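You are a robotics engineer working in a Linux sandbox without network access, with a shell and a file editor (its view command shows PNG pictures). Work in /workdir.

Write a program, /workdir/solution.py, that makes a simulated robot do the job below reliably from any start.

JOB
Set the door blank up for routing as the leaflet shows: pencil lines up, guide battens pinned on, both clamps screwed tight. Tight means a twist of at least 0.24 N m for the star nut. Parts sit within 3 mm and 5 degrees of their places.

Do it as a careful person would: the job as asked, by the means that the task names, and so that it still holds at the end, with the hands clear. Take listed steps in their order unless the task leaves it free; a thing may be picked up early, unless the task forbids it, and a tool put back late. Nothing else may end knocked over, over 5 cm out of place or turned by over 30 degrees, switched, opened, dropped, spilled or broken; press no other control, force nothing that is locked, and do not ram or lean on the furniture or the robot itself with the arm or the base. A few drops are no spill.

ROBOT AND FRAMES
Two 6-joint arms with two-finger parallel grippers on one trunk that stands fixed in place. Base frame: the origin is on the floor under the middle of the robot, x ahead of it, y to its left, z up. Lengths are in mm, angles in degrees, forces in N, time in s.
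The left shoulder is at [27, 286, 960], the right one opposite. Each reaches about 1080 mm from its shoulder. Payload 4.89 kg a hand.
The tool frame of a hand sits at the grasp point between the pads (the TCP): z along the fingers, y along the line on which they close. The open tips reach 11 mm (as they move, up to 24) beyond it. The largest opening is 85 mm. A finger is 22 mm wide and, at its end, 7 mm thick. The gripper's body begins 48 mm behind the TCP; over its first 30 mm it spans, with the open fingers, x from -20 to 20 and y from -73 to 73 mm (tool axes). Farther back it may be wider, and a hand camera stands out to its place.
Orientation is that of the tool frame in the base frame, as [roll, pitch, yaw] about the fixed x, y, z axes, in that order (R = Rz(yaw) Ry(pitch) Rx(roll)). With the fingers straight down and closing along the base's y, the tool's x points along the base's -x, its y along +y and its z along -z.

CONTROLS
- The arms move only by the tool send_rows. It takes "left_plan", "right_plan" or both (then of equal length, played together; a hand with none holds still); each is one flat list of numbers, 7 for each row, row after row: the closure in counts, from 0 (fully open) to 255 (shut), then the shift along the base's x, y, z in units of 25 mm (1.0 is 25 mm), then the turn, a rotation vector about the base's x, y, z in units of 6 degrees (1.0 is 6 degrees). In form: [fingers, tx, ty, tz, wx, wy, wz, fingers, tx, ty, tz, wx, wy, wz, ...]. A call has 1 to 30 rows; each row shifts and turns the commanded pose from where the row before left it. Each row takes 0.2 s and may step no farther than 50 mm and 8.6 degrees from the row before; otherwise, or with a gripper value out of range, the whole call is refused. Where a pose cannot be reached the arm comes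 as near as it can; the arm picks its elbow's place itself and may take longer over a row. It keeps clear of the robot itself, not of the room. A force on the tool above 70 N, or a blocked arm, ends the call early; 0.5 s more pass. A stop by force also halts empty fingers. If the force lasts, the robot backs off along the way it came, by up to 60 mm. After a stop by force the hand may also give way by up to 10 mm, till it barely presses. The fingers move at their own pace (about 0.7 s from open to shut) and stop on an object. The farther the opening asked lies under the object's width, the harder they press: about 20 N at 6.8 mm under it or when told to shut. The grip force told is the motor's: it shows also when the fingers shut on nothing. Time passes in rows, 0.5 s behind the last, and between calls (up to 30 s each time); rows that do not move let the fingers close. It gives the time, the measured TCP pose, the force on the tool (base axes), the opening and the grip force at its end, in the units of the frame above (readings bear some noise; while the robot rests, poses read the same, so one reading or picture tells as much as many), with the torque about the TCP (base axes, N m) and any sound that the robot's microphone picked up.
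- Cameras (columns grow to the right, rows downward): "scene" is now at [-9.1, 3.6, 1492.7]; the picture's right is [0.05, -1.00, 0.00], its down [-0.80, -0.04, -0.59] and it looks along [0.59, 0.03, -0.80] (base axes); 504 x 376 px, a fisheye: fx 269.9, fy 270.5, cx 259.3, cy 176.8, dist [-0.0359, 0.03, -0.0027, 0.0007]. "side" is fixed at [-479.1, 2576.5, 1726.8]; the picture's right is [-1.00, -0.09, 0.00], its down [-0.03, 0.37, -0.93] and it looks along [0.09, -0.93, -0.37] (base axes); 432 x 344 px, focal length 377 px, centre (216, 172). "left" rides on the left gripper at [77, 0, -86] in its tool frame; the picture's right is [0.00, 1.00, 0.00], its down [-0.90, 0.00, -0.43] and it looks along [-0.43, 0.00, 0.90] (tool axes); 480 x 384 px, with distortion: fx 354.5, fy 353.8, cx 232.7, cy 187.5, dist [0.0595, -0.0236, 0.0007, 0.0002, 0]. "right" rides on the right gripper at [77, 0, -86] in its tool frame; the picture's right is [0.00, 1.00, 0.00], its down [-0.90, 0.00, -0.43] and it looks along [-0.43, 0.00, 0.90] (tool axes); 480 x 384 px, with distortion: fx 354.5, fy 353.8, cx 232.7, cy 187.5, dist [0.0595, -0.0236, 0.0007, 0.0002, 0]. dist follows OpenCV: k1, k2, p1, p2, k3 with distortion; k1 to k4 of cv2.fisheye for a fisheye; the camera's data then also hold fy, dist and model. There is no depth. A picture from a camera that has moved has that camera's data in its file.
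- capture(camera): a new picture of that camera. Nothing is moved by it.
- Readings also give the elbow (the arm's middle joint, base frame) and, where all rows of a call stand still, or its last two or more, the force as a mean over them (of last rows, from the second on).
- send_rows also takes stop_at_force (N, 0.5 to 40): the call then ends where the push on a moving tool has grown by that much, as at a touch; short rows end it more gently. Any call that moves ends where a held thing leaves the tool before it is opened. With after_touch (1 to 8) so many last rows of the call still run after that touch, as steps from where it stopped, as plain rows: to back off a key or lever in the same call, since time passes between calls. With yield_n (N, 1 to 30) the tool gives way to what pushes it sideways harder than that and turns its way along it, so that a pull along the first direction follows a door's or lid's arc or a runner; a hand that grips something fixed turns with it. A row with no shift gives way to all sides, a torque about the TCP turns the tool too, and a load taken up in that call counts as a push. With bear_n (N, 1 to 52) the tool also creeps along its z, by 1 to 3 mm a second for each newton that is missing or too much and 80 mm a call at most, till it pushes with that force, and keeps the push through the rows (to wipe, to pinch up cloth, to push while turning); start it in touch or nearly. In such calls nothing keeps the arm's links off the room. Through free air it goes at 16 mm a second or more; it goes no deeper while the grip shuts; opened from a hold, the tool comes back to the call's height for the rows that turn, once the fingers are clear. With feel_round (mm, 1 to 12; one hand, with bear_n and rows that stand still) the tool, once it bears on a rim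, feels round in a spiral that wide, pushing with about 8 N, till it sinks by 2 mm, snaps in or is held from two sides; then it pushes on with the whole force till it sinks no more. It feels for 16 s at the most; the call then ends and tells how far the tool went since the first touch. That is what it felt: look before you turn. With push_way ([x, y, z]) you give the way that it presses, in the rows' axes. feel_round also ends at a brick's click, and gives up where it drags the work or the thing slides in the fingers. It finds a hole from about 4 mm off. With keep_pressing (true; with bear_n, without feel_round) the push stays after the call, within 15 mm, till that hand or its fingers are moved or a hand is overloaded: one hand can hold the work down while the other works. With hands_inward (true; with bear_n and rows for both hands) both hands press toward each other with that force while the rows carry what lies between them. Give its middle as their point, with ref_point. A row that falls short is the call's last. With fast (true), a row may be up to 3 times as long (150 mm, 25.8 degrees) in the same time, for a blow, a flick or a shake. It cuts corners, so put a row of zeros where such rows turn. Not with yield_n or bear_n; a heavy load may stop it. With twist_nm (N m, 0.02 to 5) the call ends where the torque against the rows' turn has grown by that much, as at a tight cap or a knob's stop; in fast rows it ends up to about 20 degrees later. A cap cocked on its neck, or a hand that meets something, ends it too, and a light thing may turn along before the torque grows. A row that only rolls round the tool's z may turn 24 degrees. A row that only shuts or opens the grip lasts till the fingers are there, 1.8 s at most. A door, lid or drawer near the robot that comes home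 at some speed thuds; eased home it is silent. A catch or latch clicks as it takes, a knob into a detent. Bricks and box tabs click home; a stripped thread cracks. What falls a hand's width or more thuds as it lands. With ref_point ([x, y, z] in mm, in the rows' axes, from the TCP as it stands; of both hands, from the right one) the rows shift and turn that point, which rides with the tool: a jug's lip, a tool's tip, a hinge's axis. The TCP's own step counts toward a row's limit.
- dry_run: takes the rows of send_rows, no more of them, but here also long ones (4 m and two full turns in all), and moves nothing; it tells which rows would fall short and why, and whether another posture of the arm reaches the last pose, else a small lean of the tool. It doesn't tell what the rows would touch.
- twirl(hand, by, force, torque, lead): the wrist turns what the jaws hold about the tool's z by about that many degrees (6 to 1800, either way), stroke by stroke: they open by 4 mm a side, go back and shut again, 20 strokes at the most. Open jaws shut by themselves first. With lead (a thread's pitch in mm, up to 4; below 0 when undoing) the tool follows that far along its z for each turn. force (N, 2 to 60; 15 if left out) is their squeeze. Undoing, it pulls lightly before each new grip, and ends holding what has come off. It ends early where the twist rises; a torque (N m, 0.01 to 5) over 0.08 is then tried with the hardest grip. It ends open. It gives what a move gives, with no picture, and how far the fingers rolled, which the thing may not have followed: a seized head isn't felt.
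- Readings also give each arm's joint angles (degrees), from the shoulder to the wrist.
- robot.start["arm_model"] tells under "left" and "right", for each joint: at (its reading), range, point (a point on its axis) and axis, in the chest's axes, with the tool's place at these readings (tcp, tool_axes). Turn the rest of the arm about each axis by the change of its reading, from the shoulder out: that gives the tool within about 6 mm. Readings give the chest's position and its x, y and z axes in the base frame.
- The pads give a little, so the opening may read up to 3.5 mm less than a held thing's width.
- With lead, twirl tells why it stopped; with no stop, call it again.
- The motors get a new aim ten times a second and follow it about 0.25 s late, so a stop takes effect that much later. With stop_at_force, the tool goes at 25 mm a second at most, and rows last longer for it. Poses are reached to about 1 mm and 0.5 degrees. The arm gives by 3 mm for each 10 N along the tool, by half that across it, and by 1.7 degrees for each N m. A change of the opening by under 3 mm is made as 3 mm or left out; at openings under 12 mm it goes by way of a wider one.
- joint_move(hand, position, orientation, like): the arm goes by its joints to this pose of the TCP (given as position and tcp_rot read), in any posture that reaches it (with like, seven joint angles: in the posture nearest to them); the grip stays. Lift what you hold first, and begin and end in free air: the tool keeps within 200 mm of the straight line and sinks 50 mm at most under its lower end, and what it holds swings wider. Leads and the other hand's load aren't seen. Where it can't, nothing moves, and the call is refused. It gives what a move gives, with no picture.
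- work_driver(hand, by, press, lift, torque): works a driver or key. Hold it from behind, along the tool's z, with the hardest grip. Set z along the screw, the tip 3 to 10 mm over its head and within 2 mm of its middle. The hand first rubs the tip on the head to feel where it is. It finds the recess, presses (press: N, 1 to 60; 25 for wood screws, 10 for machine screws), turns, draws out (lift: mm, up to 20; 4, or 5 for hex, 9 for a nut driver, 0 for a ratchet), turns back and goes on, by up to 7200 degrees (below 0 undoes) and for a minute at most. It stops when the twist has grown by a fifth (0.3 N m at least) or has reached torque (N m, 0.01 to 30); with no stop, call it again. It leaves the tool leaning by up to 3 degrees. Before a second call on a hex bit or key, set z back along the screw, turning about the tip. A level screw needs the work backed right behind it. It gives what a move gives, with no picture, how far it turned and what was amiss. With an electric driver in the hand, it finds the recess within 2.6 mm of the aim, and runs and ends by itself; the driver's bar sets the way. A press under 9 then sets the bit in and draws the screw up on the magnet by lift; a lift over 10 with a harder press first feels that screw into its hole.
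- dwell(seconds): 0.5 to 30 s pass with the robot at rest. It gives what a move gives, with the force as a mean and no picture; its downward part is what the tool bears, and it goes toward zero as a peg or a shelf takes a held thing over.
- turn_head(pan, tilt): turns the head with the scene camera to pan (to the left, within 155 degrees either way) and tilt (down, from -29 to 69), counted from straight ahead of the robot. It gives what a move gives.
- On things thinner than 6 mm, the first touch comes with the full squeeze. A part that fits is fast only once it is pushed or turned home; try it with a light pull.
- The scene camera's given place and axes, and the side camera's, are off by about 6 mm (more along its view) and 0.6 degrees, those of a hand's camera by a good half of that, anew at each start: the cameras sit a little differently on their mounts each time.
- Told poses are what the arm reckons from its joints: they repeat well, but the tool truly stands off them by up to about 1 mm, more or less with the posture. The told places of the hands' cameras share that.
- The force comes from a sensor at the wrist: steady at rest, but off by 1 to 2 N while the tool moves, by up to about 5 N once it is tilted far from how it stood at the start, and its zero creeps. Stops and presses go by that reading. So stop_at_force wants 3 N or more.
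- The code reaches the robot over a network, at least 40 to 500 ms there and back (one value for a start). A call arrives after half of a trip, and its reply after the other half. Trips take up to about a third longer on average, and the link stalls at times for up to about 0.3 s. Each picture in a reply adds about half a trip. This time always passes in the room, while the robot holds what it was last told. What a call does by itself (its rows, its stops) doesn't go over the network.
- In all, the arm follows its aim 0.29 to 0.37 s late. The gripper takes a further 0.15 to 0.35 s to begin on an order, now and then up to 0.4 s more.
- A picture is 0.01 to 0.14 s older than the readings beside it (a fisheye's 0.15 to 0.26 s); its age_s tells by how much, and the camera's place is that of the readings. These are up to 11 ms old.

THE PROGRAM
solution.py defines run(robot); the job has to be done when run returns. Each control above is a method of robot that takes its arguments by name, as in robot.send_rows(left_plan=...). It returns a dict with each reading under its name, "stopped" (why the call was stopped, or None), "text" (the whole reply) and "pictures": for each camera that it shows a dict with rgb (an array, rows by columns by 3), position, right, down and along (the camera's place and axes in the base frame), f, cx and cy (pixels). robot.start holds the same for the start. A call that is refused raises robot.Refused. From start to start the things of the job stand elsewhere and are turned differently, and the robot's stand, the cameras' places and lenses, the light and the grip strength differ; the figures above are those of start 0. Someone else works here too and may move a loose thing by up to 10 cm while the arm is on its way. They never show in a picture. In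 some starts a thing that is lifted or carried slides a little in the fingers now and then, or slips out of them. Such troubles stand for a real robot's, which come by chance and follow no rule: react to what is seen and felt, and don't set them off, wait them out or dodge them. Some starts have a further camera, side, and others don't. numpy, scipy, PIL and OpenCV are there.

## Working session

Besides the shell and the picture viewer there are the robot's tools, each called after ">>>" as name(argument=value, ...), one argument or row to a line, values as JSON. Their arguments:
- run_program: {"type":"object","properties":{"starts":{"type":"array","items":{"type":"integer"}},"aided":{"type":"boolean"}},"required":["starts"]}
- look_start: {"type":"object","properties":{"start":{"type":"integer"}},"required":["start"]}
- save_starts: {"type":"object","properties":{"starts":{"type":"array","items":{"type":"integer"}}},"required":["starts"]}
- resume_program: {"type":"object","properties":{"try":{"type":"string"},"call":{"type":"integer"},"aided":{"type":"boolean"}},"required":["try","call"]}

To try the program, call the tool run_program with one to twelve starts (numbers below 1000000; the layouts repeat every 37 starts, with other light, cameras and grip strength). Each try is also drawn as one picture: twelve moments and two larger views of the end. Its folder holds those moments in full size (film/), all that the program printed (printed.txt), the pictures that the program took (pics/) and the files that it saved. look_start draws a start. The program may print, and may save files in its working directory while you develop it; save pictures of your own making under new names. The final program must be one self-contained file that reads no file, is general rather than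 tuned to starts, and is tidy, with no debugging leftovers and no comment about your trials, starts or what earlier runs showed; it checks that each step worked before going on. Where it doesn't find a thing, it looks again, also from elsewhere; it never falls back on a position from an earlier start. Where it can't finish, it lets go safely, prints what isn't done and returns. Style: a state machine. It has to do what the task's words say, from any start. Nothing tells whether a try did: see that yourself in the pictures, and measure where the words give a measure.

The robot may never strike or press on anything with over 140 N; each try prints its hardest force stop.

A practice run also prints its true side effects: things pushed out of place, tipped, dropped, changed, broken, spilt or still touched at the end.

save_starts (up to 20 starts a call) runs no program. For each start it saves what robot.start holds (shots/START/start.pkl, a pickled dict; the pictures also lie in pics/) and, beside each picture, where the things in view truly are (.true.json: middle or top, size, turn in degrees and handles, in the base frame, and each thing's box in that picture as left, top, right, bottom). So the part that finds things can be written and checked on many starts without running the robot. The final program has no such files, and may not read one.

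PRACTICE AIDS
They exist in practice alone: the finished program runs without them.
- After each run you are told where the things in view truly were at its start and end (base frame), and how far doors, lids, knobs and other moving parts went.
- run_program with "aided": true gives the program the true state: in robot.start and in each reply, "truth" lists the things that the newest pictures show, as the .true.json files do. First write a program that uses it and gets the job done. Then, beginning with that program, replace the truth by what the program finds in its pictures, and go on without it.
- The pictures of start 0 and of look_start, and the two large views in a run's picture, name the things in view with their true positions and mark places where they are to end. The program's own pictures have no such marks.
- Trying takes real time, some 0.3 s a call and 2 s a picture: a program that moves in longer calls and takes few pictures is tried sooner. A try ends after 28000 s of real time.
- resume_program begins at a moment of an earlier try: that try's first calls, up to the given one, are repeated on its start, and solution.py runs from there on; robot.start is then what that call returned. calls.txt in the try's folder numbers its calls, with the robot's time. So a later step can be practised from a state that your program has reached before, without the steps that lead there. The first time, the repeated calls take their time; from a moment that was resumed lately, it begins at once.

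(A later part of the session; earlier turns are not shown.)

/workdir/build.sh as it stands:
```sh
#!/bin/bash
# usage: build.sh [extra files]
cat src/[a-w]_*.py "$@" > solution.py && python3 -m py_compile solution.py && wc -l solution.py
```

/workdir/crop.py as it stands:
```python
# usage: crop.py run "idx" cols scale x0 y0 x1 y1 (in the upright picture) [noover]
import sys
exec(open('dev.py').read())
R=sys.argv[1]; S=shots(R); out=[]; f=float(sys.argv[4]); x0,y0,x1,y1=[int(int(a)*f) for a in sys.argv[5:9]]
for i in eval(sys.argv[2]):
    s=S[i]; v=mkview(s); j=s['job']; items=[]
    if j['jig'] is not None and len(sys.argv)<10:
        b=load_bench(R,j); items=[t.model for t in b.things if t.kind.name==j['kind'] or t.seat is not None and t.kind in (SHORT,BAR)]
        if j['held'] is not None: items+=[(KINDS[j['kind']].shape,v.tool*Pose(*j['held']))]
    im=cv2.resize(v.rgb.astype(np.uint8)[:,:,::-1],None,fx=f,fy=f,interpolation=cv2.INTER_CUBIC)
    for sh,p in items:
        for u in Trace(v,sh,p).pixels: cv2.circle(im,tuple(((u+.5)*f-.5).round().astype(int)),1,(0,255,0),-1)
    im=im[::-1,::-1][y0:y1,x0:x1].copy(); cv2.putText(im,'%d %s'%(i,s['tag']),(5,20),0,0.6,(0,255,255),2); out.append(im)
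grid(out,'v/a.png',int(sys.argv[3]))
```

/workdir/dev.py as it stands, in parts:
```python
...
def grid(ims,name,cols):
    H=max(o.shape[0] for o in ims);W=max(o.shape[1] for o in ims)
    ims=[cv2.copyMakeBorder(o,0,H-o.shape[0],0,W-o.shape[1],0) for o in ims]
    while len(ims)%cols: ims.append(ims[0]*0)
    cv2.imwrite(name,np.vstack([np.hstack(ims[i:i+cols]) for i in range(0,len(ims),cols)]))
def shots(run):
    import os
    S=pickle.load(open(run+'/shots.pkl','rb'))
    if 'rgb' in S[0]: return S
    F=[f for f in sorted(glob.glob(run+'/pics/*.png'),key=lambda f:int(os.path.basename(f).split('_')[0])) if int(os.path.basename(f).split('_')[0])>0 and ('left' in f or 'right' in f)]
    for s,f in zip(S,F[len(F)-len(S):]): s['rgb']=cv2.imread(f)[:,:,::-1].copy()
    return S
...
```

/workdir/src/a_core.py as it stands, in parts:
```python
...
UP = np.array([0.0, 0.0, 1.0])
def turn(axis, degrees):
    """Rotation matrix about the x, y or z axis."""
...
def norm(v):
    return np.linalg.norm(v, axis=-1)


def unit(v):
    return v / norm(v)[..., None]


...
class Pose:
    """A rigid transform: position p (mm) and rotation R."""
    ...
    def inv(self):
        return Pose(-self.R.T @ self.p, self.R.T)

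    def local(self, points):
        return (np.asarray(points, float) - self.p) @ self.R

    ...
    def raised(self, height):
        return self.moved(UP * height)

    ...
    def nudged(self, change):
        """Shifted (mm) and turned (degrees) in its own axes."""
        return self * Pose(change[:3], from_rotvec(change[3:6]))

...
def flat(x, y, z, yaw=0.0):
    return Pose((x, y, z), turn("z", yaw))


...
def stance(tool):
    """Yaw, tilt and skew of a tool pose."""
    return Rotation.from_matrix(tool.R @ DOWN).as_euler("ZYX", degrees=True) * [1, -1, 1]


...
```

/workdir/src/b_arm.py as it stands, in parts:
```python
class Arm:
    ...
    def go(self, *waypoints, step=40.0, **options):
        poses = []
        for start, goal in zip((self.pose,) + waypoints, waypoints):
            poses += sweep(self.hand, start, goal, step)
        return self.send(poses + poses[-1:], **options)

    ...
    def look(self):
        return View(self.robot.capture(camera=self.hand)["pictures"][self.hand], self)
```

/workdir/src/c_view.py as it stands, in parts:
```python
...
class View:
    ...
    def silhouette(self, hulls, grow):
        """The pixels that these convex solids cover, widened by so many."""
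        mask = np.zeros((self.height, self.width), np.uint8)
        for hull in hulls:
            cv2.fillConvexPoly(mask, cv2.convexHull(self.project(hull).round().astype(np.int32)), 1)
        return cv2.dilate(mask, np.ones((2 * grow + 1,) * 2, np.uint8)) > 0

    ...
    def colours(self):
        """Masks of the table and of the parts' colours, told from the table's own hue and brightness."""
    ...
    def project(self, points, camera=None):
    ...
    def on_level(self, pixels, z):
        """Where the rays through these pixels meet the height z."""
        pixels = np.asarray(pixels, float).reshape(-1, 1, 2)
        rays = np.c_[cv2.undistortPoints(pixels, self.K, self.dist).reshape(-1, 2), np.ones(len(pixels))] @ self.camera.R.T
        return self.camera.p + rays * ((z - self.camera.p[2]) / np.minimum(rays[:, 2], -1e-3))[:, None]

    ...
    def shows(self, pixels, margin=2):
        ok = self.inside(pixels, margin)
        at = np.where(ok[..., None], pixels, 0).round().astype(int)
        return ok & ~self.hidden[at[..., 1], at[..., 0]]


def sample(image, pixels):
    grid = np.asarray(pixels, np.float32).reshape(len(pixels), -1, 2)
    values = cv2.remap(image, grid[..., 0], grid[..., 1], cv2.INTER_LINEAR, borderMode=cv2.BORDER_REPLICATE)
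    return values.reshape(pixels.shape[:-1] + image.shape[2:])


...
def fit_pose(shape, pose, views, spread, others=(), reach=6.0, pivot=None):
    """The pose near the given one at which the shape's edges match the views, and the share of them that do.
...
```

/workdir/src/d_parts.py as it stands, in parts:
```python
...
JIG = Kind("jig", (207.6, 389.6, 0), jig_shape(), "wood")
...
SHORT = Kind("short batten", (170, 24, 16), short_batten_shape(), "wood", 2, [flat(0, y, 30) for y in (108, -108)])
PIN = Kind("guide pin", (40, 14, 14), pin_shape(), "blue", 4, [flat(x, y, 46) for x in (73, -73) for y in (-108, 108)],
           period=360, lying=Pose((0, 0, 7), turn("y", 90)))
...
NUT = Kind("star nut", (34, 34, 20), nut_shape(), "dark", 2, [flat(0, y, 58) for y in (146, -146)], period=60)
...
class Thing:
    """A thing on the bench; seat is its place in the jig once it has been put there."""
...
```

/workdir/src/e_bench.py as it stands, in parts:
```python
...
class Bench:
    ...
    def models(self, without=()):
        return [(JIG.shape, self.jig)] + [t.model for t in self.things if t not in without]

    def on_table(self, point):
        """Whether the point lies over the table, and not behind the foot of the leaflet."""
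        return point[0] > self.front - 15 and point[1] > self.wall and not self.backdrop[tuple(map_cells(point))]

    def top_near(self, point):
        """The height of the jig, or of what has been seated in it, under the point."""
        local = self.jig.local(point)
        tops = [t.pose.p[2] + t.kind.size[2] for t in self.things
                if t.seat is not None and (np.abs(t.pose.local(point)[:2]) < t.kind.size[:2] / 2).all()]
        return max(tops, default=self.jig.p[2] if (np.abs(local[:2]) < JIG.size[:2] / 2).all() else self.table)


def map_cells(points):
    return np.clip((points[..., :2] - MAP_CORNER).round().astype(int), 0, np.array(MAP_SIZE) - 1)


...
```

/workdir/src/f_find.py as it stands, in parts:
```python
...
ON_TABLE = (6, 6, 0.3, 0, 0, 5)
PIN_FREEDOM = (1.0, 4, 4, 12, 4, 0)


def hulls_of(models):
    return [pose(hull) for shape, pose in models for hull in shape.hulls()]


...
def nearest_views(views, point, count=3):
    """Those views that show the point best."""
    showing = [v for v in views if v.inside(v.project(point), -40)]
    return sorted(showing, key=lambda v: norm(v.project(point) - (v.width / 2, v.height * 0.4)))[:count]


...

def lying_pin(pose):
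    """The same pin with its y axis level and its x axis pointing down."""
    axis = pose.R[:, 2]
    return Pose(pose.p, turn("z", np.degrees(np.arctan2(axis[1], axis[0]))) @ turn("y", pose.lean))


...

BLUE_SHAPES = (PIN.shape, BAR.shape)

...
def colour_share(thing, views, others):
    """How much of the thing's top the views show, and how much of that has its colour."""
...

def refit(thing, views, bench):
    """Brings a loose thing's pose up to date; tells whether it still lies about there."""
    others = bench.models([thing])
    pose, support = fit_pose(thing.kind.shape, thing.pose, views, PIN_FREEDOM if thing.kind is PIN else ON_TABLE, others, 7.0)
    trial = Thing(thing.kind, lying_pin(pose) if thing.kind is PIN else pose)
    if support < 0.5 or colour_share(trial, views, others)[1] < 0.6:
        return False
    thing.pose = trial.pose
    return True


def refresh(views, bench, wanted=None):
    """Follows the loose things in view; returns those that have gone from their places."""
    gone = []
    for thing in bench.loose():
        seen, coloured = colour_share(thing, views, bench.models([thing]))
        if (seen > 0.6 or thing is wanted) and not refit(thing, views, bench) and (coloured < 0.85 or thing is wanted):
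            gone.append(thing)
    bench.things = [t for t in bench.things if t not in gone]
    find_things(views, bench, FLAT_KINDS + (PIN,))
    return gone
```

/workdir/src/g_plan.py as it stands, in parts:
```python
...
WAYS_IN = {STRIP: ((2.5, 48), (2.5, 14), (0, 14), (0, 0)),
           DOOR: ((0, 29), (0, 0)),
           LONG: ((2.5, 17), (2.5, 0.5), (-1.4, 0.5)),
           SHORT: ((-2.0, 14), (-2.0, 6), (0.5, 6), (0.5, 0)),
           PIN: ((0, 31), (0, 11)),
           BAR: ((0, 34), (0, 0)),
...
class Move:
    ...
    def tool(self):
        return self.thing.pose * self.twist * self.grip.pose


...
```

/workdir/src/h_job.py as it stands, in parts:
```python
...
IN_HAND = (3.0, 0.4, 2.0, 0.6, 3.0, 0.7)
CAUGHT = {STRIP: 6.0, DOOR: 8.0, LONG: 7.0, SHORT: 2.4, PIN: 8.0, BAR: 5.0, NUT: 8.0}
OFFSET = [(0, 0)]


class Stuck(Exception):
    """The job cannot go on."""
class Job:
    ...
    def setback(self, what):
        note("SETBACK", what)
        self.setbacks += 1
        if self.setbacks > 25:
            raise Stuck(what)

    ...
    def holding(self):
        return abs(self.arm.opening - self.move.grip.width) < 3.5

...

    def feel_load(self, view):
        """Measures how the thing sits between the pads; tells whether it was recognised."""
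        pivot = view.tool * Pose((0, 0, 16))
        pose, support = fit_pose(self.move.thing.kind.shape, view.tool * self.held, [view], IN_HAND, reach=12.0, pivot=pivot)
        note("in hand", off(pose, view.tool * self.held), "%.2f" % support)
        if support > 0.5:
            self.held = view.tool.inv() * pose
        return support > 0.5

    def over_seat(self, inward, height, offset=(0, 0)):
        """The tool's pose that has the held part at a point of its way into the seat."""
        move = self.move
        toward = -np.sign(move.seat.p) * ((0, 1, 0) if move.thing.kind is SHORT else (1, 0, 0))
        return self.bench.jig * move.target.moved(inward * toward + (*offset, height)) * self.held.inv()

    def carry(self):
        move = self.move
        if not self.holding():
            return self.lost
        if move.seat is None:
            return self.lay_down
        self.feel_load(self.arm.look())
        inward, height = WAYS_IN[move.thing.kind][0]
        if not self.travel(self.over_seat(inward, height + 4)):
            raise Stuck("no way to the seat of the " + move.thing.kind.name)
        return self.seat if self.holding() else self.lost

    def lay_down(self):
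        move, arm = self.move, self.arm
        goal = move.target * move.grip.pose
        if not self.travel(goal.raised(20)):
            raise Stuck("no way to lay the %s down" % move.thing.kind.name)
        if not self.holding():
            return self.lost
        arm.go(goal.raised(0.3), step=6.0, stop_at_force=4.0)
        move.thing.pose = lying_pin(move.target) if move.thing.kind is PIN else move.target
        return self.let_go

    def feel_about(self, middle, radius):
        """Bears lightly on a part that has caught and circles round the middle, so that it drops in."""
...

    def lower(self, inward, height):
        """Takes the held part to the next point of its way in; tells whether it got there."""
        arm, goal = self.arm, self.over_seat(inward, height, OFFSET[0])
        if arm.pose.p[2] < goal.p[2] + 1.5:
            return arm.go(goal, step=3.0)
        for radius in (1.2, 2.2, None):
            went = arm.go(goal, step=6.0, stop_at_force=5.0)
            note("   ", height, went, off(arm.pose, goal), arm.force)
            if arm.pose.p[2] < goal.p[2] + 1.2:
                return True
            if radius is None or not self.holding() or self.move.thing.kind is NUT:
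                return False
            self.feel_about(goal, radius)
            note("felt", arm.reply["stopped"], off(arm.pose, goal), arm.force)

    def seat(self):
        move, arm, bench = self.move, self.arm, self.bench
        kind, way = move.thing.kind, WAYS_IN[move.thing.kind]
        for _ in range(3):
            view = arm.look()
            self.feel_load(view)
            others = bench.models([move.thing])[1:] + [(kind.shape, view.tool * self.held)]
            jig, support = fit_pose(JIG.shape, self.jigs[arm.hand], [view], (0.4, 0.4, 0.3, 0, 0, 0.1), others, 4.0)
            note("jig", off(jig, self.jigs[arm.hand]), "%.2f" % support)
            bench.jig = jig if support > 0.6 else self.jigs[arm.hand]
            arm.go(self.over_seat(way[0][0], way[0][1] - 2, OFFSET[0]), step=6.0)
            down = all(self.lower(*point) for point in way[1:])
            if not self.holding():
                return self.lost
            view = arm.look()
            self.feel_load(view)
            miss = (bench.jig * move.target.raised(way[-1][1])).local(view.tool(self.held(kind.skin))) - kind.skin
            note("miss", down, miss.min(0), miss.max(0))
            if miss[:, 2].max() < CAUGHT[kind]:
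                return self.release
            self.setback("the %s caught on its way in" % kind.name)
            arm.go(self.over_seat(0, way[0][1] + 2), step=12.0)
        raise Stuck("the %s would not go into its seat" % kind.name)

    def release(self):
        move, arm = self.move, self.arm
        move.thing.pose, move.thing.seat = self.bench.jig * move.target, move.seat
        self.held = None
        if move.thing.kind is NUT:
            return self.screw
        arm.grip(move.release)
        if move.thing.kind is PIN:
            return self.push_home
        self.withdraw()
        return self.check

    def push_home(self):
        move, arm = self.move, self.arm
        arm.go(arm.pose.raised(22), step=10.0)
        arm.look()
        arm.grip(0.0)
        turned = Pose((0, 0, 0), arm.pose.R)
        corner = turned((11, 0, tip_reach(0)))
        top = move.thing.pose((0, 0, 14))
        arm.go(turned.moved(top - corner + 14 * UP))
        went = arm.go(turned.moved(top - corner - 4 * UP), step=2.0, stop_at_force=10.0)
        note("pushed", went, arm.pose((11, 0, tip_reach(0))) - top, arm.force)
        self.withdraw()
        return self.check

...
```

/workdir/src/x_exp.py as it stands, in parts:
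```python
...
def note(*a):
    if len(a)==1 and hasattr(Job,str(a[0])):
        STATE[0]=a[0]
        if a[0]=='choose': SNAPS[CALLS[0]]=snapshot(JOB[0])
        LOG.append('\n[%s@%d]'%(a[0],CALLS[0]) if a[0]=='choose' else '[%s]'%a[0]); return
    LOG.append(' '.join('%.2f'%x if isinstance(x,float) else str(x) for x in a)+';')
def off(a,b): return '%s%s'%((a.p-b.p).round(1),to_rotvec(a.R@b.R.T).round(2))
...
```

```bash
cd /workdir; cat > sub.py <<'E'
def sub(f,a,b):
    f='src/'+f; s=open(f).read(); assert s.count(a)==1,(f,a,s.count(a)); open(f,'w').write(s.replace(a,b))
def between(f,a,b,new):
    f='src/'+f; s=open(f).read(); i=s.index(a); j=s.index(b,i) if b else len(s); open(f,'w').write(s[:i]+new+s[j:])
E
python3 - <<'E'
from sub import *
between('e_bench.py','    def top_near(self','def map_cells','''    def top_near(self, point, without=()):
        """The height of whatever is known to lie under the point."""
        tops = [pose((*local[:2], high[2]))[2] for shape, pose in self.models(without) for local in [pose.local(point)]
                for low, high in shape.boxes if (low[:2] < local[:2]).all() and (local[:2] < high[:2]).all()]
        return max(tops, default=self.table)


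''')
between('f_find.py','def lying_pin(pose)','BLUE_SHAPES = ','''def lying_pin(head, yaw, bench):
    """The pose of a pin with its head's middle here and its shank level, or propped on what lies under it."""
    away = -turn("z", yaw)[:, 0]
    props = [np.degrees(np.arctan2(bench.top_near(head + d * away) + 3 - head[2], d)) for d in (12, 16, 20, 24, 28, 31)]
    return Pose(head, turn("z", yaw) @ turn("y", 90 + np.clip(max(props), 0, 50))) * Pose((0, 0, -7))


def find_pins(views, bench, without=()):
    """Pins that lie on the table or on the jig: a small blue patch with a shank on one side."""
    pins, known = [], bench.models(without)
    levels = [bench.table] + [bench.jig.p[2] + z for z in (0, 18, 30, 46)]
    for view in views:
        blue = view.colours["blue"] & ~view.hidden & ~view.silhouette(hulls_of(m for m in known if m[0] in BLUE_SHAPES), 2)
        _, _, stats, centres = cv2.connectedComponentsWithStats(blue.astype(np.uint8))
        for area, centre in zip(stats[1:, cv2.CC_STAT_AREA], centres[1:]):
            heads = [view.on_level(centre, level + 7)[0] for level in levels]
            scale = view.K[0, 0] / norm(heads[0] - view.camera.p)
            if (not 70 < area / scale ** 2 < 480 or not bench.on_table(heads[0])
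                    or any(norm(view.project(pose((0, 0, 7))) - centre) < 9 * scale for pose, _ in pins)):
                continue
            heads = [h for h in heads if abs(h[2] - 7 - bench.top_near(h, without)) < 3] or heads[:1]
            fits = [fit for head in heads for fit in pin_fits(head, views, bench, known)]
            best = max(fits, key=lambda fit: fit[1], default=(0, 0))
            if best[1] > 0.55:
                pins.append(best)
    return [Thing(PIN, pose) for pose, _ in sorted(pins, key=lambda fit: -fit[1])]


def pin_fits(head, views, bench, known):
    """Fits of a pin with its head at this point, for the directions in which a shank stands out most."""
    near = [v for v in nearest_views(views, head) if v.shows(v.project(head))]
    yaws = np.arange(0, 360, 6)
    poses = [flat(*head, yaw) * Pose((-7, 0, 0), PIN.lying.R) for yaw in yaws]
    lines = np.array([[(0, y, z) for z in range(-21, -2, 2)] for y in (-5.5, 0, 5.5)], float)
    contrast = np.zeros(len(poses))
    for view in near:
        pixels = view.project(np.array([pose(lines) for pose in poses]))
        left, middle, right = np.moveaxis(sample(view.tone, pixels), 1, 0)
        contrast += (np.minimum(norm(middle - left), norm(middle - right)).clip(0, 0.5) * view.shows(pixels).all(1)).mean(1)
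    peaks = [i for i in np.argsort(-contrast) if contrast[i] >= max(contrast[i - 1], contrast[(i + 1) % len(poses)], 1e-6)]
    return [fit_pose(PIN.shape, lying_pin(head, yaws[i], bench), near, (3, 3, 0.3, 0, 0, 8), known, 4.5, flat(*head))
            for i in peaks[:3]]


''')
sub('f_find.py','PIN_FREEDOM = (1.0, 4, 4, 12, 4, 0)\n','')
between('f_find.py','def refit(thing','def refresh(','''def refit(thing, views, bench):
    """Brings a loose thing's pose up to date; tells whether it still lies about there."""
    others = bench.models([thing])
    if thing.kind is PIN:
        poses = [pin.pose for pin in find_pins(views, bench, [thing]) if norm(pin.pose.p - thing.pose.p) < 15]
    else:
        pose, support = fit_pose(thing.kind.shape, thing.pose, views, ON_TABLE, others, 7.0)
        poses = [pose] if support > 0.5 and colour_share(Thing(thing.kind, pose), views, others)[1] > 0.6 else []
    thing.pose = min(poses, key=lambda pose: norm(pose.p - thing.pose.p), default=thing.pose)
    return bool(poses)


''')
sub('h_job.py','lying_pin(move.target) if move.thing.kind is PIN else move.target','move.target')
between('h_job.py','    def feel_load(self','    def over_seat(','''    def feel_load(self, view):
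        """Measures how the thing sits between the pads; tells whether it was recognised."""
        shape, known = self.move.thing.kind.shape, view.tool * self.held
        if shape is PIN.shape:
            middle = Pose((0, 0, 7))
            starts = [known * middle.nudged((0, 0, up, swing, 0, 0)) * middle.inv() for up in (0, 3, 6, -3) for swing in (0, 4, -4)]
            fits = [fit_pose(shape, start, [view], PIN_IN_HAND, reach=4.0, pivot=start * middle) for start in starts]
        else:
            fits = [fit_pose(shape, known, [view], IN_HAND, reach=12.0, pivot=view.tool * Pose((0, 0, 16)))]
        pose, support = max(fits, key=lambda fit: fit[1] - 0.01 * norm(fit[0].p - known.p))
        note("in hand", off(pose, known), "%.2f" % support)
        if support > 0.5:
            self.held = view.tool.inv() * pose
        return support > 0.5

''')
sub('h_job.py','OFFSET = [(0, 0)]\n','PIN_IN_HAND = (0.1, 0.4, 2.0, 3.0, 0.2, 0)\nOFFSET = [(0, 0)]\n')
between('h_job.py','    def lower(self','    def release(','''    def lower(self, inward, height):
        """Takes the held part to the next point of its way in; tells whether it got there."""
        arm, goal = self.arm, self.over_seat(inward, height, OFFSET[0])
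        if arm.pose.p[2] < goal.p[2] + 1.5:
            return arm.go(goal, step=3.0)
        for radius in (1.2, 2.2, None):
            went = arm.go(goal, step=2.0, stop_at_force=4.5)
            note("   ", height, went, off(arm.pose, goal), arm.force)
            if arm.pose.p[2] < goal.p[2] + 1.2:
                return True
            if radius is None or not self.holding() or self.move.thing.kind is NUT:
                return False
            self.feel_about(goal, radius)
            note("felt", arm.reply["stopped"], off(arm.pose, goal), arm.force)

    def sight_seat(self):
        """Measures the held part and the jig afresh from where the hand hovers."""
        move, arm, bench = self.move, self.arm, self.bench
        view = arm.look()
        self.feel_load(view)
        others = bench.models([move.thing])[1:] + [(move.thing.kind.shape, view.tool * self.held)]
        jig, support = fit_pose(JIG.shape, self.jigs[arm.hand], [view], (0.4, 0.4, 0.3, 0, 0, 0.1), others, 4.0)
        note("jig", off(jig, self.jigs[arm.hand]), "%.2f" % support)
        bench.jig = jig if support > 0.6 else self.jigs[arm.hand]

    def shortfall(self):
        """How high the held part's highest end stands over the place where it is to be let go."""
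        move, view = self.move, self.arm.look()
        self.feel_load(view)
        place, skin = (self.bench.jig * move.target).raised(WAYS_IN[move.thing.kind][-1][1]), move.thing.kind.skin
        miss = place.local(view.tool(self.held(skin))) - skin
        note("miss", miss.min(0), miss.max(0))
        return miss[:, 2].max()

    def seat(self):
        kind, arm = self.move.thing.kind, self.arm
        (inward, height), *way = WAYS_IN[kind]
        for _ in range(3):
            self.sight_seat()
            arm.go(self.over_seat(inward, height - 2, OFFSET[0]), step=6.0)
            if all(self.lower(*point) for point in way) and kind is SHORT:
                self.feel_about(self.over_seat(0.3, 0), 1.1)
            if not self.holding():
                return self.lost
            if self.shortfall() < CAUGHT[kind]:
                return self.release
            self.setback("the %s caught on its way in" % kind.name)
            arm.go(self.over_seat(0, height + 2), step=12.0)
        raise Stuck("the %s would not go into its seat" % kind.name)

    def insert(self):
        """Tries the pin's tip in its hole, then a little nearer and farther as the camera sees it."""
        arm = self.arm
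        ahead = self.bench.jig.R.T @ unit(arm.pose.R[:, 2] * [1, 1, 0])
        for shift in (0, -2.5, 2.5, -5, 5, -7.5, 7.5):
            self.sight_seat()
            if not self.holding():
                return self.lost
            point = lambda height: self.over_seat(0, height, shift * ahead[:2])
            arm.go(point(28), step=4.0)
            went = arm.go(point(21), step=1.0, stop_at_force=3.5) and arm.go(point(11), step=2.0, stop_at_force=6.0)
            note(shift, went, off(arm.pose, point(11)), arm.force)
            if self.shortfall() < CAUGHT[PIN]:
                return self.release
            arm.go(point(33), step=8.0)
        raise Stuck("the pin would not go into its hole")

''')
sub('h_job.py','        return self.seat if self.holding() else self.lost\n','        if not self.holding():\n            return self.lost\n        return self.insert if move.thing.kind is PIN else self.seat\n')
sub('h_job.py','SHORT: 2.4','SHORT: 4.5')
sub('h_job.py','top - corner + 14 * UP','top - corner + 18 * UP')
E
./build.sh src/x_exp.py src/y_resume.py
```

```text
1595 solution.py
```

>>> resume_program(
  try="007_start0",
  call=265,
  aided=true,
)

```text
start 0: the program ran to its end; ended at 583 s after 82 calls; force stops 0; side effects: rout pin2 is still touched; picture: runs/010_start0/film.png
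truly, at the start (base frame, mm): door blank middle [858.0, 323.0, 768.0], turned -5.0 degrees; guide pin middle [765.0, 483.0, 747.0], turned -157.0 degrees; guide pin middle [627.0, 273.0, 747.0], turned 13.0 degrees; guide pin middle [620.0, 96.0, 747.0], turned 32.0 degrees; guide pin middle [627.0, 343.0, 747.0], turned -170.0 degrees; backing strip middle [694.0, 86.0, 749.0], turned -84.0 degrees; long guide batten middle [910.0, -269.0, 748.0], turned -5.0 degrees; short guide batten middle [936.0, -402.0, 748.0], turned -90.0 degrees; clamp bar middle [992.0, -496.0, 746.0], turned 104.0 degrees; backing strip middle [675.0, -249.0, 749.0], turned -87.0 degrees; long guide batten middle [846.0, -336.0, 748.0], turned -6.0 degrees; short guide batten middle [863.0, -536.0, 748.0], turned -163.0 degrees; clamp bar middle [671.0, -565.0, 746.0], turned -178.0 degrees; star nut middle [626.0, -415.0, 750.0], turned -157.0 degrees; star nut middle [734.0, -429.0, 750.0], turned -133.0 degrees; guide pin block middle [670.0, 315.0, 751.0], turned -90.0 degrees
truly, at the end (base frame, mm): door blank middle [840.0, -40.0, 779.0], turned -90.0 degrees; guide pin middle [934.0, -158.0, 818.0], turned 63.0 degrees; backing strip middle [783.0, -40.0, 764.0], turned -90.0 degrees; long guide batten middle [767.0, -40.0, 793.0], turned 90.0 degrees; short guide batten middle [840.0, 69.0, 793.0], turned -90.0 degrees; clamp bar middle [992.0, -496.0, 746.0], turned 104.0 degrees; backing strip middle [897.0, -39.0, 764.0], turned -90.0 degrees; long guide batten middle [913.0, -39.0, 793.0], turned 90.0 degrees; short guide batten middle [840.0, -148.0, 793.0], turned -90.0 degrees; clamp bar middle [671.0, -565.0, 746.0], turned -178.0 degrees; star nut middle [626.0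, -415.0, 750.0], turned -157.0 degrees; star nut middle [734.0, -429.0, 750.0], turned -133.0 degrees; leaflet middle [1143.0, -120.0, 873.0], turned -90.0 degrees
Not done: the pin would not go into its hole
seated 7 calls 347 real 188 ['the guide pin has moved;', 'the grip had to be chosen anew;']
```

```bash
cd /workdir; cat runs/010_start0/log.txt | cut -c1-2500 | head -14
```

```text
[choose@266] right short batten at (862.5, -536.6, 740.3; yaw 107.02, lean 0.00) [-72.98 8. -0. ] cost 0.8 (0.0, -108.0, 30.0; yaw 0.00, lean 0.00); [approach] #0; #1; short batten at (862.5, -536.5, 739.5; yaw 107.04, lean 0.00) [-0.03 0.13 -0.31] [-72.96 8. -0. ] 42.00; [grasp] at [0.5 -0.1 0.3][-0.1 -0.03 -0.24]; width 24.00 [0.1 -1.3 1.1]; [carry] #2; in hand [-0. -0.1 -0.8][0.51 0.2 0.01] 0.94; [seat] #3; in hand [0.1 0.1 1.2][0.01 -0.84 0.06] 0.97; jig [-0.1 0. -0.2][0. 0. 0.07] 0.92; 6 False [-1. -0.2 1.1][-0.03 0.1 -0.15] [1.6 -1.2 1.3]; 0 False [0.4 -0.2 5.6][-0.13 0.1 -0.16] [0.5 -1. 1.5]; felt None [-0.1 0.2 2.5][-0.03 -0.8 -0.15] [1.5 -1.9 1.4]; 0 True [-0.6 -0.6 -0.1][0.27 0.3 0.39] [0.9 -0.2 1.3]; #4; in hand [-0. -0.1 0.1][0.07 0.13 -0.11] 0.96; miss [0.24 -0.4 -1.3 ] [0.4 0.5 -0.8]; [release] [check] #5; CHECK short batten [0.6 0.4 0.6][-0.89 1.72 -0.45] 1.00; 
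[choose@289] left guide pin at (623.3, 90.7, 746.9; yaw 124.25, lean 93.17) [-55.75 -48.17 0. ] cost 0.0 (73.0, -108.0, 46.0; yaw 0.00, lean 0.00); [approach] #6; #7; SETBACK the guide pin has moved; 
[choose@295] right guide pin at (630.8, 80.0, 747.5; yaw 122.59, lean 90.00) [122.59 -45. 0. ] cost 0.1 (73.0, -108.0, 46.0; yaw 0.00, lean 0.00); [approach] #8; SETBACK the grip had to be chosen anew; 
[choose@298] left guide pin at (623.9, 90.4, 747.4; yaw -58.16, lean 90.00) [-58.16 -45. 0. ] cost 0.0 (73.0, -108.0, 46.0; yaw 0.00, lean 0.00); [approach] #9; #10; guide pin at (623.6, 91.1, 747.4; yaw -57.57, lean 90.00) [-0.19 0.2 -0.05] [-57.57 -45. -0. ] 32; [grasp] at [-0.5 0. 0. ][0.37 -0.02 0.16]; width 13.90 [-0.4 1.5 0.9]; [carry] #11; in hand [-0.2 0.7 0. ][0.01 0.02 -2.34] 0.52; [insert] #12; in hand [-0.2 -0.4 -3. ][-3.28 1.18 -0. ] 0.58; jig [0.2 0.2 -0.2][0. 0. -0.06] 0.94; 0 False [0. -0.5 5.8][0.08 0.05 -0.15] [-0.9 -0.8 0.9]; #13; in hand [-0. -0.2 5.7][-0.55 0.18 0. ] 0.52; miss [0.17 -0.93 11.42] [0.22 -0.56 11.55]; #14; in hand [0.1 0.3 -0.3][2.89 -1.04 0.01] 0.52; jig [0.2 0.1 -0.1][0. 0. -0.05] 0.93; -2.50 False [-0.6 0.9 8.7][0.05 -0.3 0.03] [-1.1 -1. -0.3]; #15; in hand [0. 0.1 2.4][0.38 -0.11 0. ] 0.61; miss [-3.36 0.8 11.1 ] [-3.16 1.16 11.3 ]; #16; in hand [0.2 0.4 6.3][3.14 -1.16 -0.02] 0.50; jig [0.2 0.2 -0.2][0. 0. -0.01] 0.94; 2.50 False [-0.5 0.1 9.4][0.02 0.15 -0.17] [-1. -0.6 -1.2]; #17; in hand [0.2 0.6 0.3][2.71 -0.98 -0. ] 0.54; miss [1.9 -0.22 9.31] [2.03 1.76 10.08]; #18; in hand [-0.2 -0.6 5.8][-1.95 0.71 -0. ] 0.54; jig [0.3 0. -0. ][0. 0. -0.04] 0.91; -5 False [-0.6 0.4 14.6][-0.28 -0.18 0.17] [0. -1.4 -0.7]; #19; in hand [0.2 0.6 6.3][3.01 -1.11 0.01] 0.50; miss [-5.81 0.35 20.51] [-5.6 2.44 21.36]; #20; in hand [0.2 0.5 -0.2][3.79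 -1.4 -0. ] 0.44; jig [-0.1 0.1 -0.2][0. 0. 0.01] 0.93; 5 False [0.2 -0.4 13.9][0.14 -0.04 0.2 ] [0.1 -0.9 0.4]; #21; in hand [-0.3 -0.9 2.9][-3.74 1.36 -0. ] 0.46; miss [5.28 -0.5 13.9 ] [5.33 -0.39 13.93]; #22; in hand [-0.2 -0.5 2.7][-2.07 0.76 0. ] 0.45; jig [-0.1 0.1 -0.1][0. 0. -0.02] 0.93; -7.50 False [-0.3 0.4 13.4][0.07 -0.02 -0.34] [0.5 -1. 0.1]; #23; in hand [-0.3 -0.7 5.8][-3.36 1.25 -0. ] 0.46; miss [-7.97 0.38 13.36] [-7.84 0.52 13.4 ]; #24; in hand [0.2 0.6 0.1][3.74 -1.38 0.01] 0.48; jig [-0.1 0.1 0. ][0. 0. 0.01] 0.95; 7.50 False [-0.1 0.2 13.6][0.21 -0.06 -0.03] [0.2 -1.8 -0.3]; #25; in hand [0.1 0.3 5.4][0.62 -0.16 0. ] 0.49; miss [7.29 -0.19 13.56] [7.3 -0.04 13.61];
```

```bash
cd /workdir; python3 crop.py runs/010_start0 "[7,10,11,12,13,14,15,16,17,18]" 5 3.2 190 70 290 270
```

```text
(no output)
```

View /workdir/v/a.png

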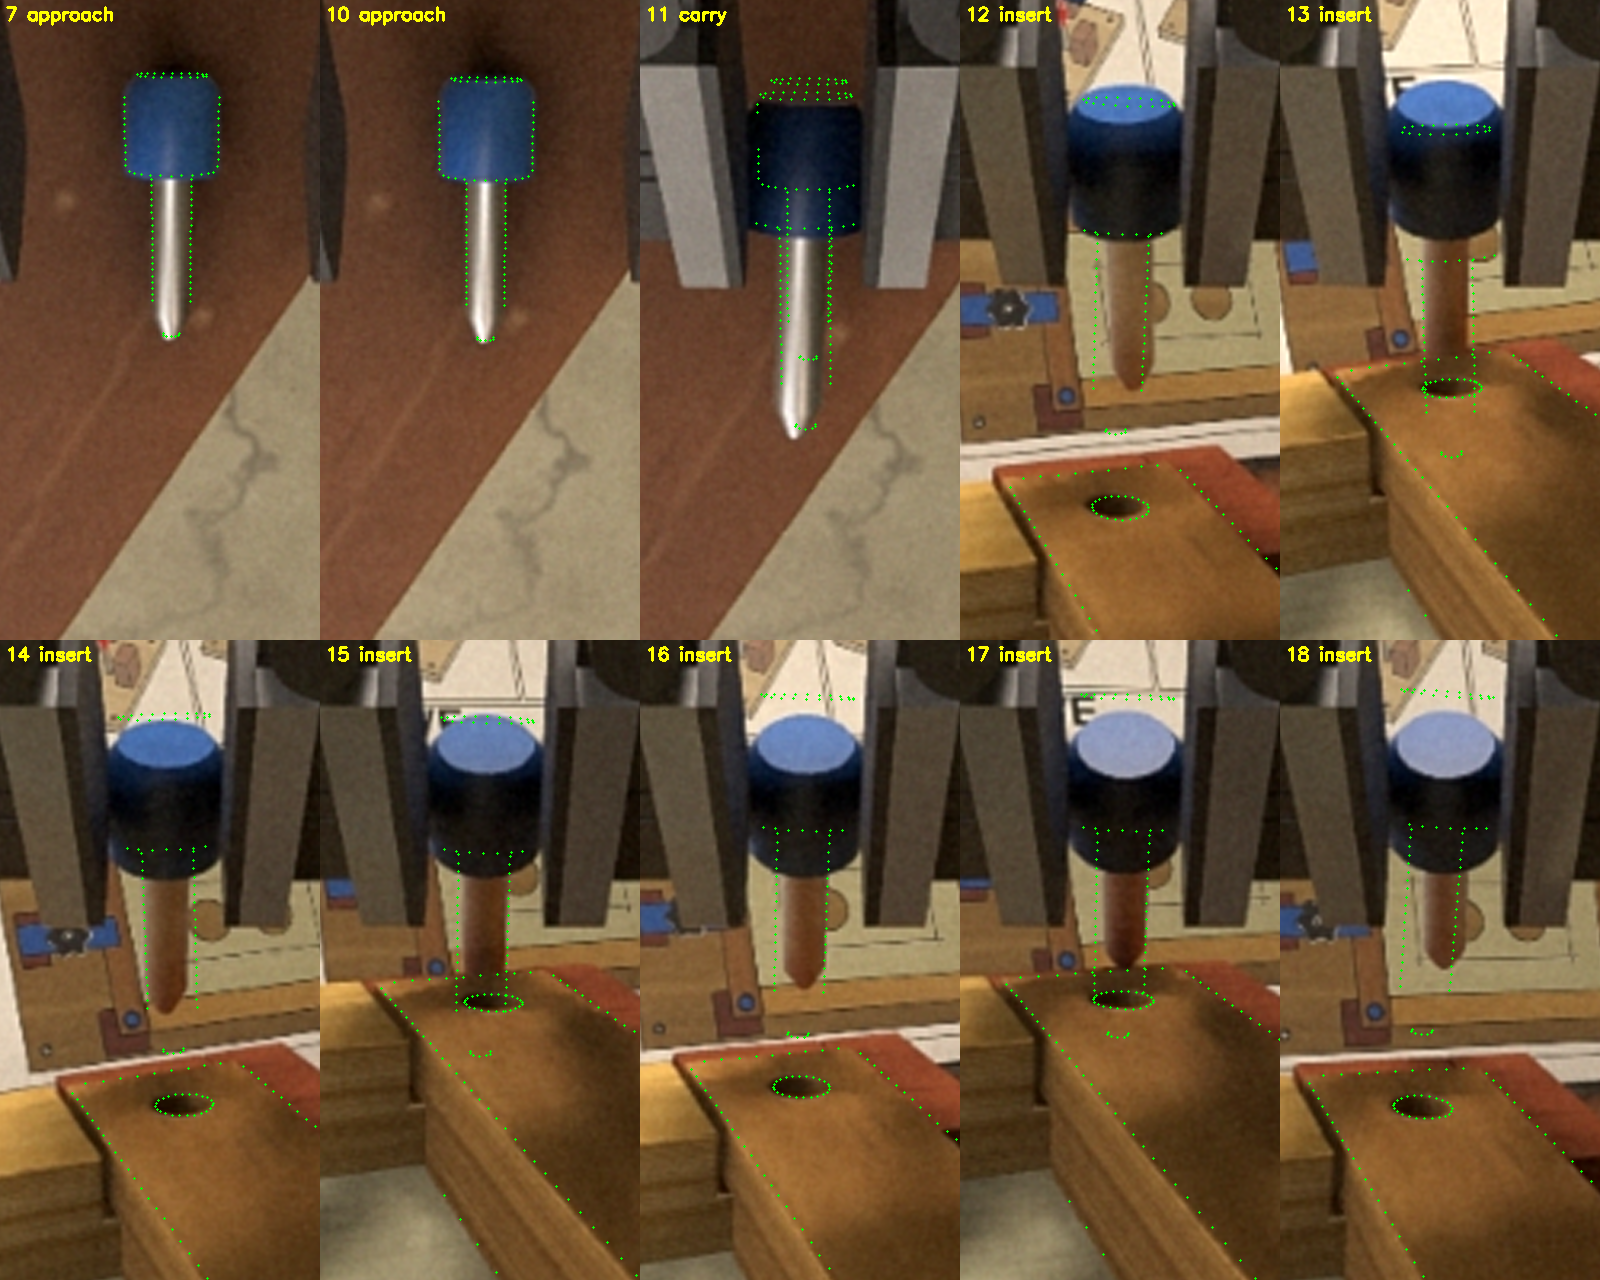

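```bash
cd /workdir; python3 - <<'E'
exec(open('dev.py').read())
out=[]
for R,idx in (('runs/008_start0',(9,10,11,12,17,18,19)),('runs/010_start0',(10,11,12,13,14,16,18,20,24))):
    S=shots(R)
    for i in idx:
        s=S[i]; tool=Pose(*s['tcp'])
        t=min((t for t in s['truth'] if t['name']=='guide pin'),key=lambda t:norm(t['centre']-tool.p))
        print(R[5:8],i,t['centre'],t['yaw'],t['tilt'],t['foot_top_z'],tool.local(t['centre']),stance(tool), None if s['job']['held'] is None else Pose(*s['job']['held'])((0,0,-6)))
        if (R[7],i) in (('8',9),('8',17),('0',12),('0',18)): out.append(cv2.resize(s['rgb'][::-1,::-1,::-1][85:215,210:275],None,fx=7,fy=7,interpolation=cv2.INTER_CUBIC))
grid(out,'v/a.png',4)
E
```

```text
008 9 [620.0, 96.0, 747.0] 32.0 90 [740.0, 754.0] [-28.06  -0.4   59.27] [-58.  -47.1  -0.2] None
008 10 [620.0, 96.0, 777.0] 32.0 90 [769.0, 784.0] [ 2.99 -0.15 31.56] [-56.  -43.1  -0. ] [ 2.92  0.   30.85]
008 11 [914.0, -149.0, 830.0] 71.0 1 [810.0, 850.0] [ 3.45  0.43 32.03] [-19.1  47.2  -1.3] [ 3.46  0.52 30.88]
008 12 [919.0, -151.0, 821.0] 77.0 7 [800.0, 842.0] [-3.64 -0.64 26.31] [-18.9  50.5  -1.8] [ 6.98  0.65 26.52]
008 17 [764.0, 482.0, 777.0] -159.0 90 [770.0, 784.0] [ 3.09 -0.41 31.6 ] [107.1 -43.   -0.2] [ 3.1   0.   30.33]
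008 18 [917.0, 64.0, 831.0] 71.0 4 [810.0, 851.0] [ 3.11 -1.01 31.34] [-19.9  48.2  -0.4] [ 5.93  0.94 27.3 ]
008 19 [914.0, 68.0, 806.0] 71.0 2 [786.0, 826.0] [ 3.46 -0.74 31.4 ] [-21.8  48.5   2.3] [ 4.29 -0.8  29.71]
010 10 [620.0, 96.0, 747.0] 32.0 90 [740.0, 754.0] [-26.54   0.15  61.21] [-57.9 -45.1  -0.6] None
010 11 [620.0, 96.0, 777.0] 31.0 90 [770.0, 784.0] [ 2.68 -0.15 31.14] [-57.2 -45.3   0.3] [ 2.66  0.   30.3 ]
010 12 [921.0, -151.0, 831.0] 58.0 18 [810.0, 852.0] [-2.24 -0.39 36.4 ] [-17.8  45.   -3.3] [ 3.14  0.44 30.78]
010 13 [922.0, -151.0, 816.0] 59.0 23 [794.0, 838.0] [-3.92  0.08 36.82] [-21.4  44.9   1.7] [ 5.27 -0.27 32.91]
010 14 [923.0, -150.0, 826.0] 59.0 24 [804.0, 848.0] [-4.15  0.16 37.22] [-21.5  45.1   2.6] [ 1.21 -0.38 28.85]
010 16 [921.0, -151.0, 826.0] 60.0 30 [805.0, 847.0] [-5.98  0.05 37.25] [-18.5  44.6  -2.6] [-0.26  0.38 27.38]
010 18 [928.0, -154.0, 827.0] 61.0 36 [807.0, 848.0] [-7.44  0.43 37.66] [-15.4  44.9  -6.3] [-0.52  1.34 27.12]
010 20 [920.0, -152.0, 815.0] 61.0 38 [795.0, 835.0] [-7.97  0.14 37.33] [-14.8  44.7  -7.7] [-9.04  0.72 18.59]
010 24 [921.0, -152.0, 818.0] 63.0 54 [800.0, 836.0] [-12.69  -0.51  37.23] [-14.   44.7  -8.4] [-9.04  0.72 18.59]
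```

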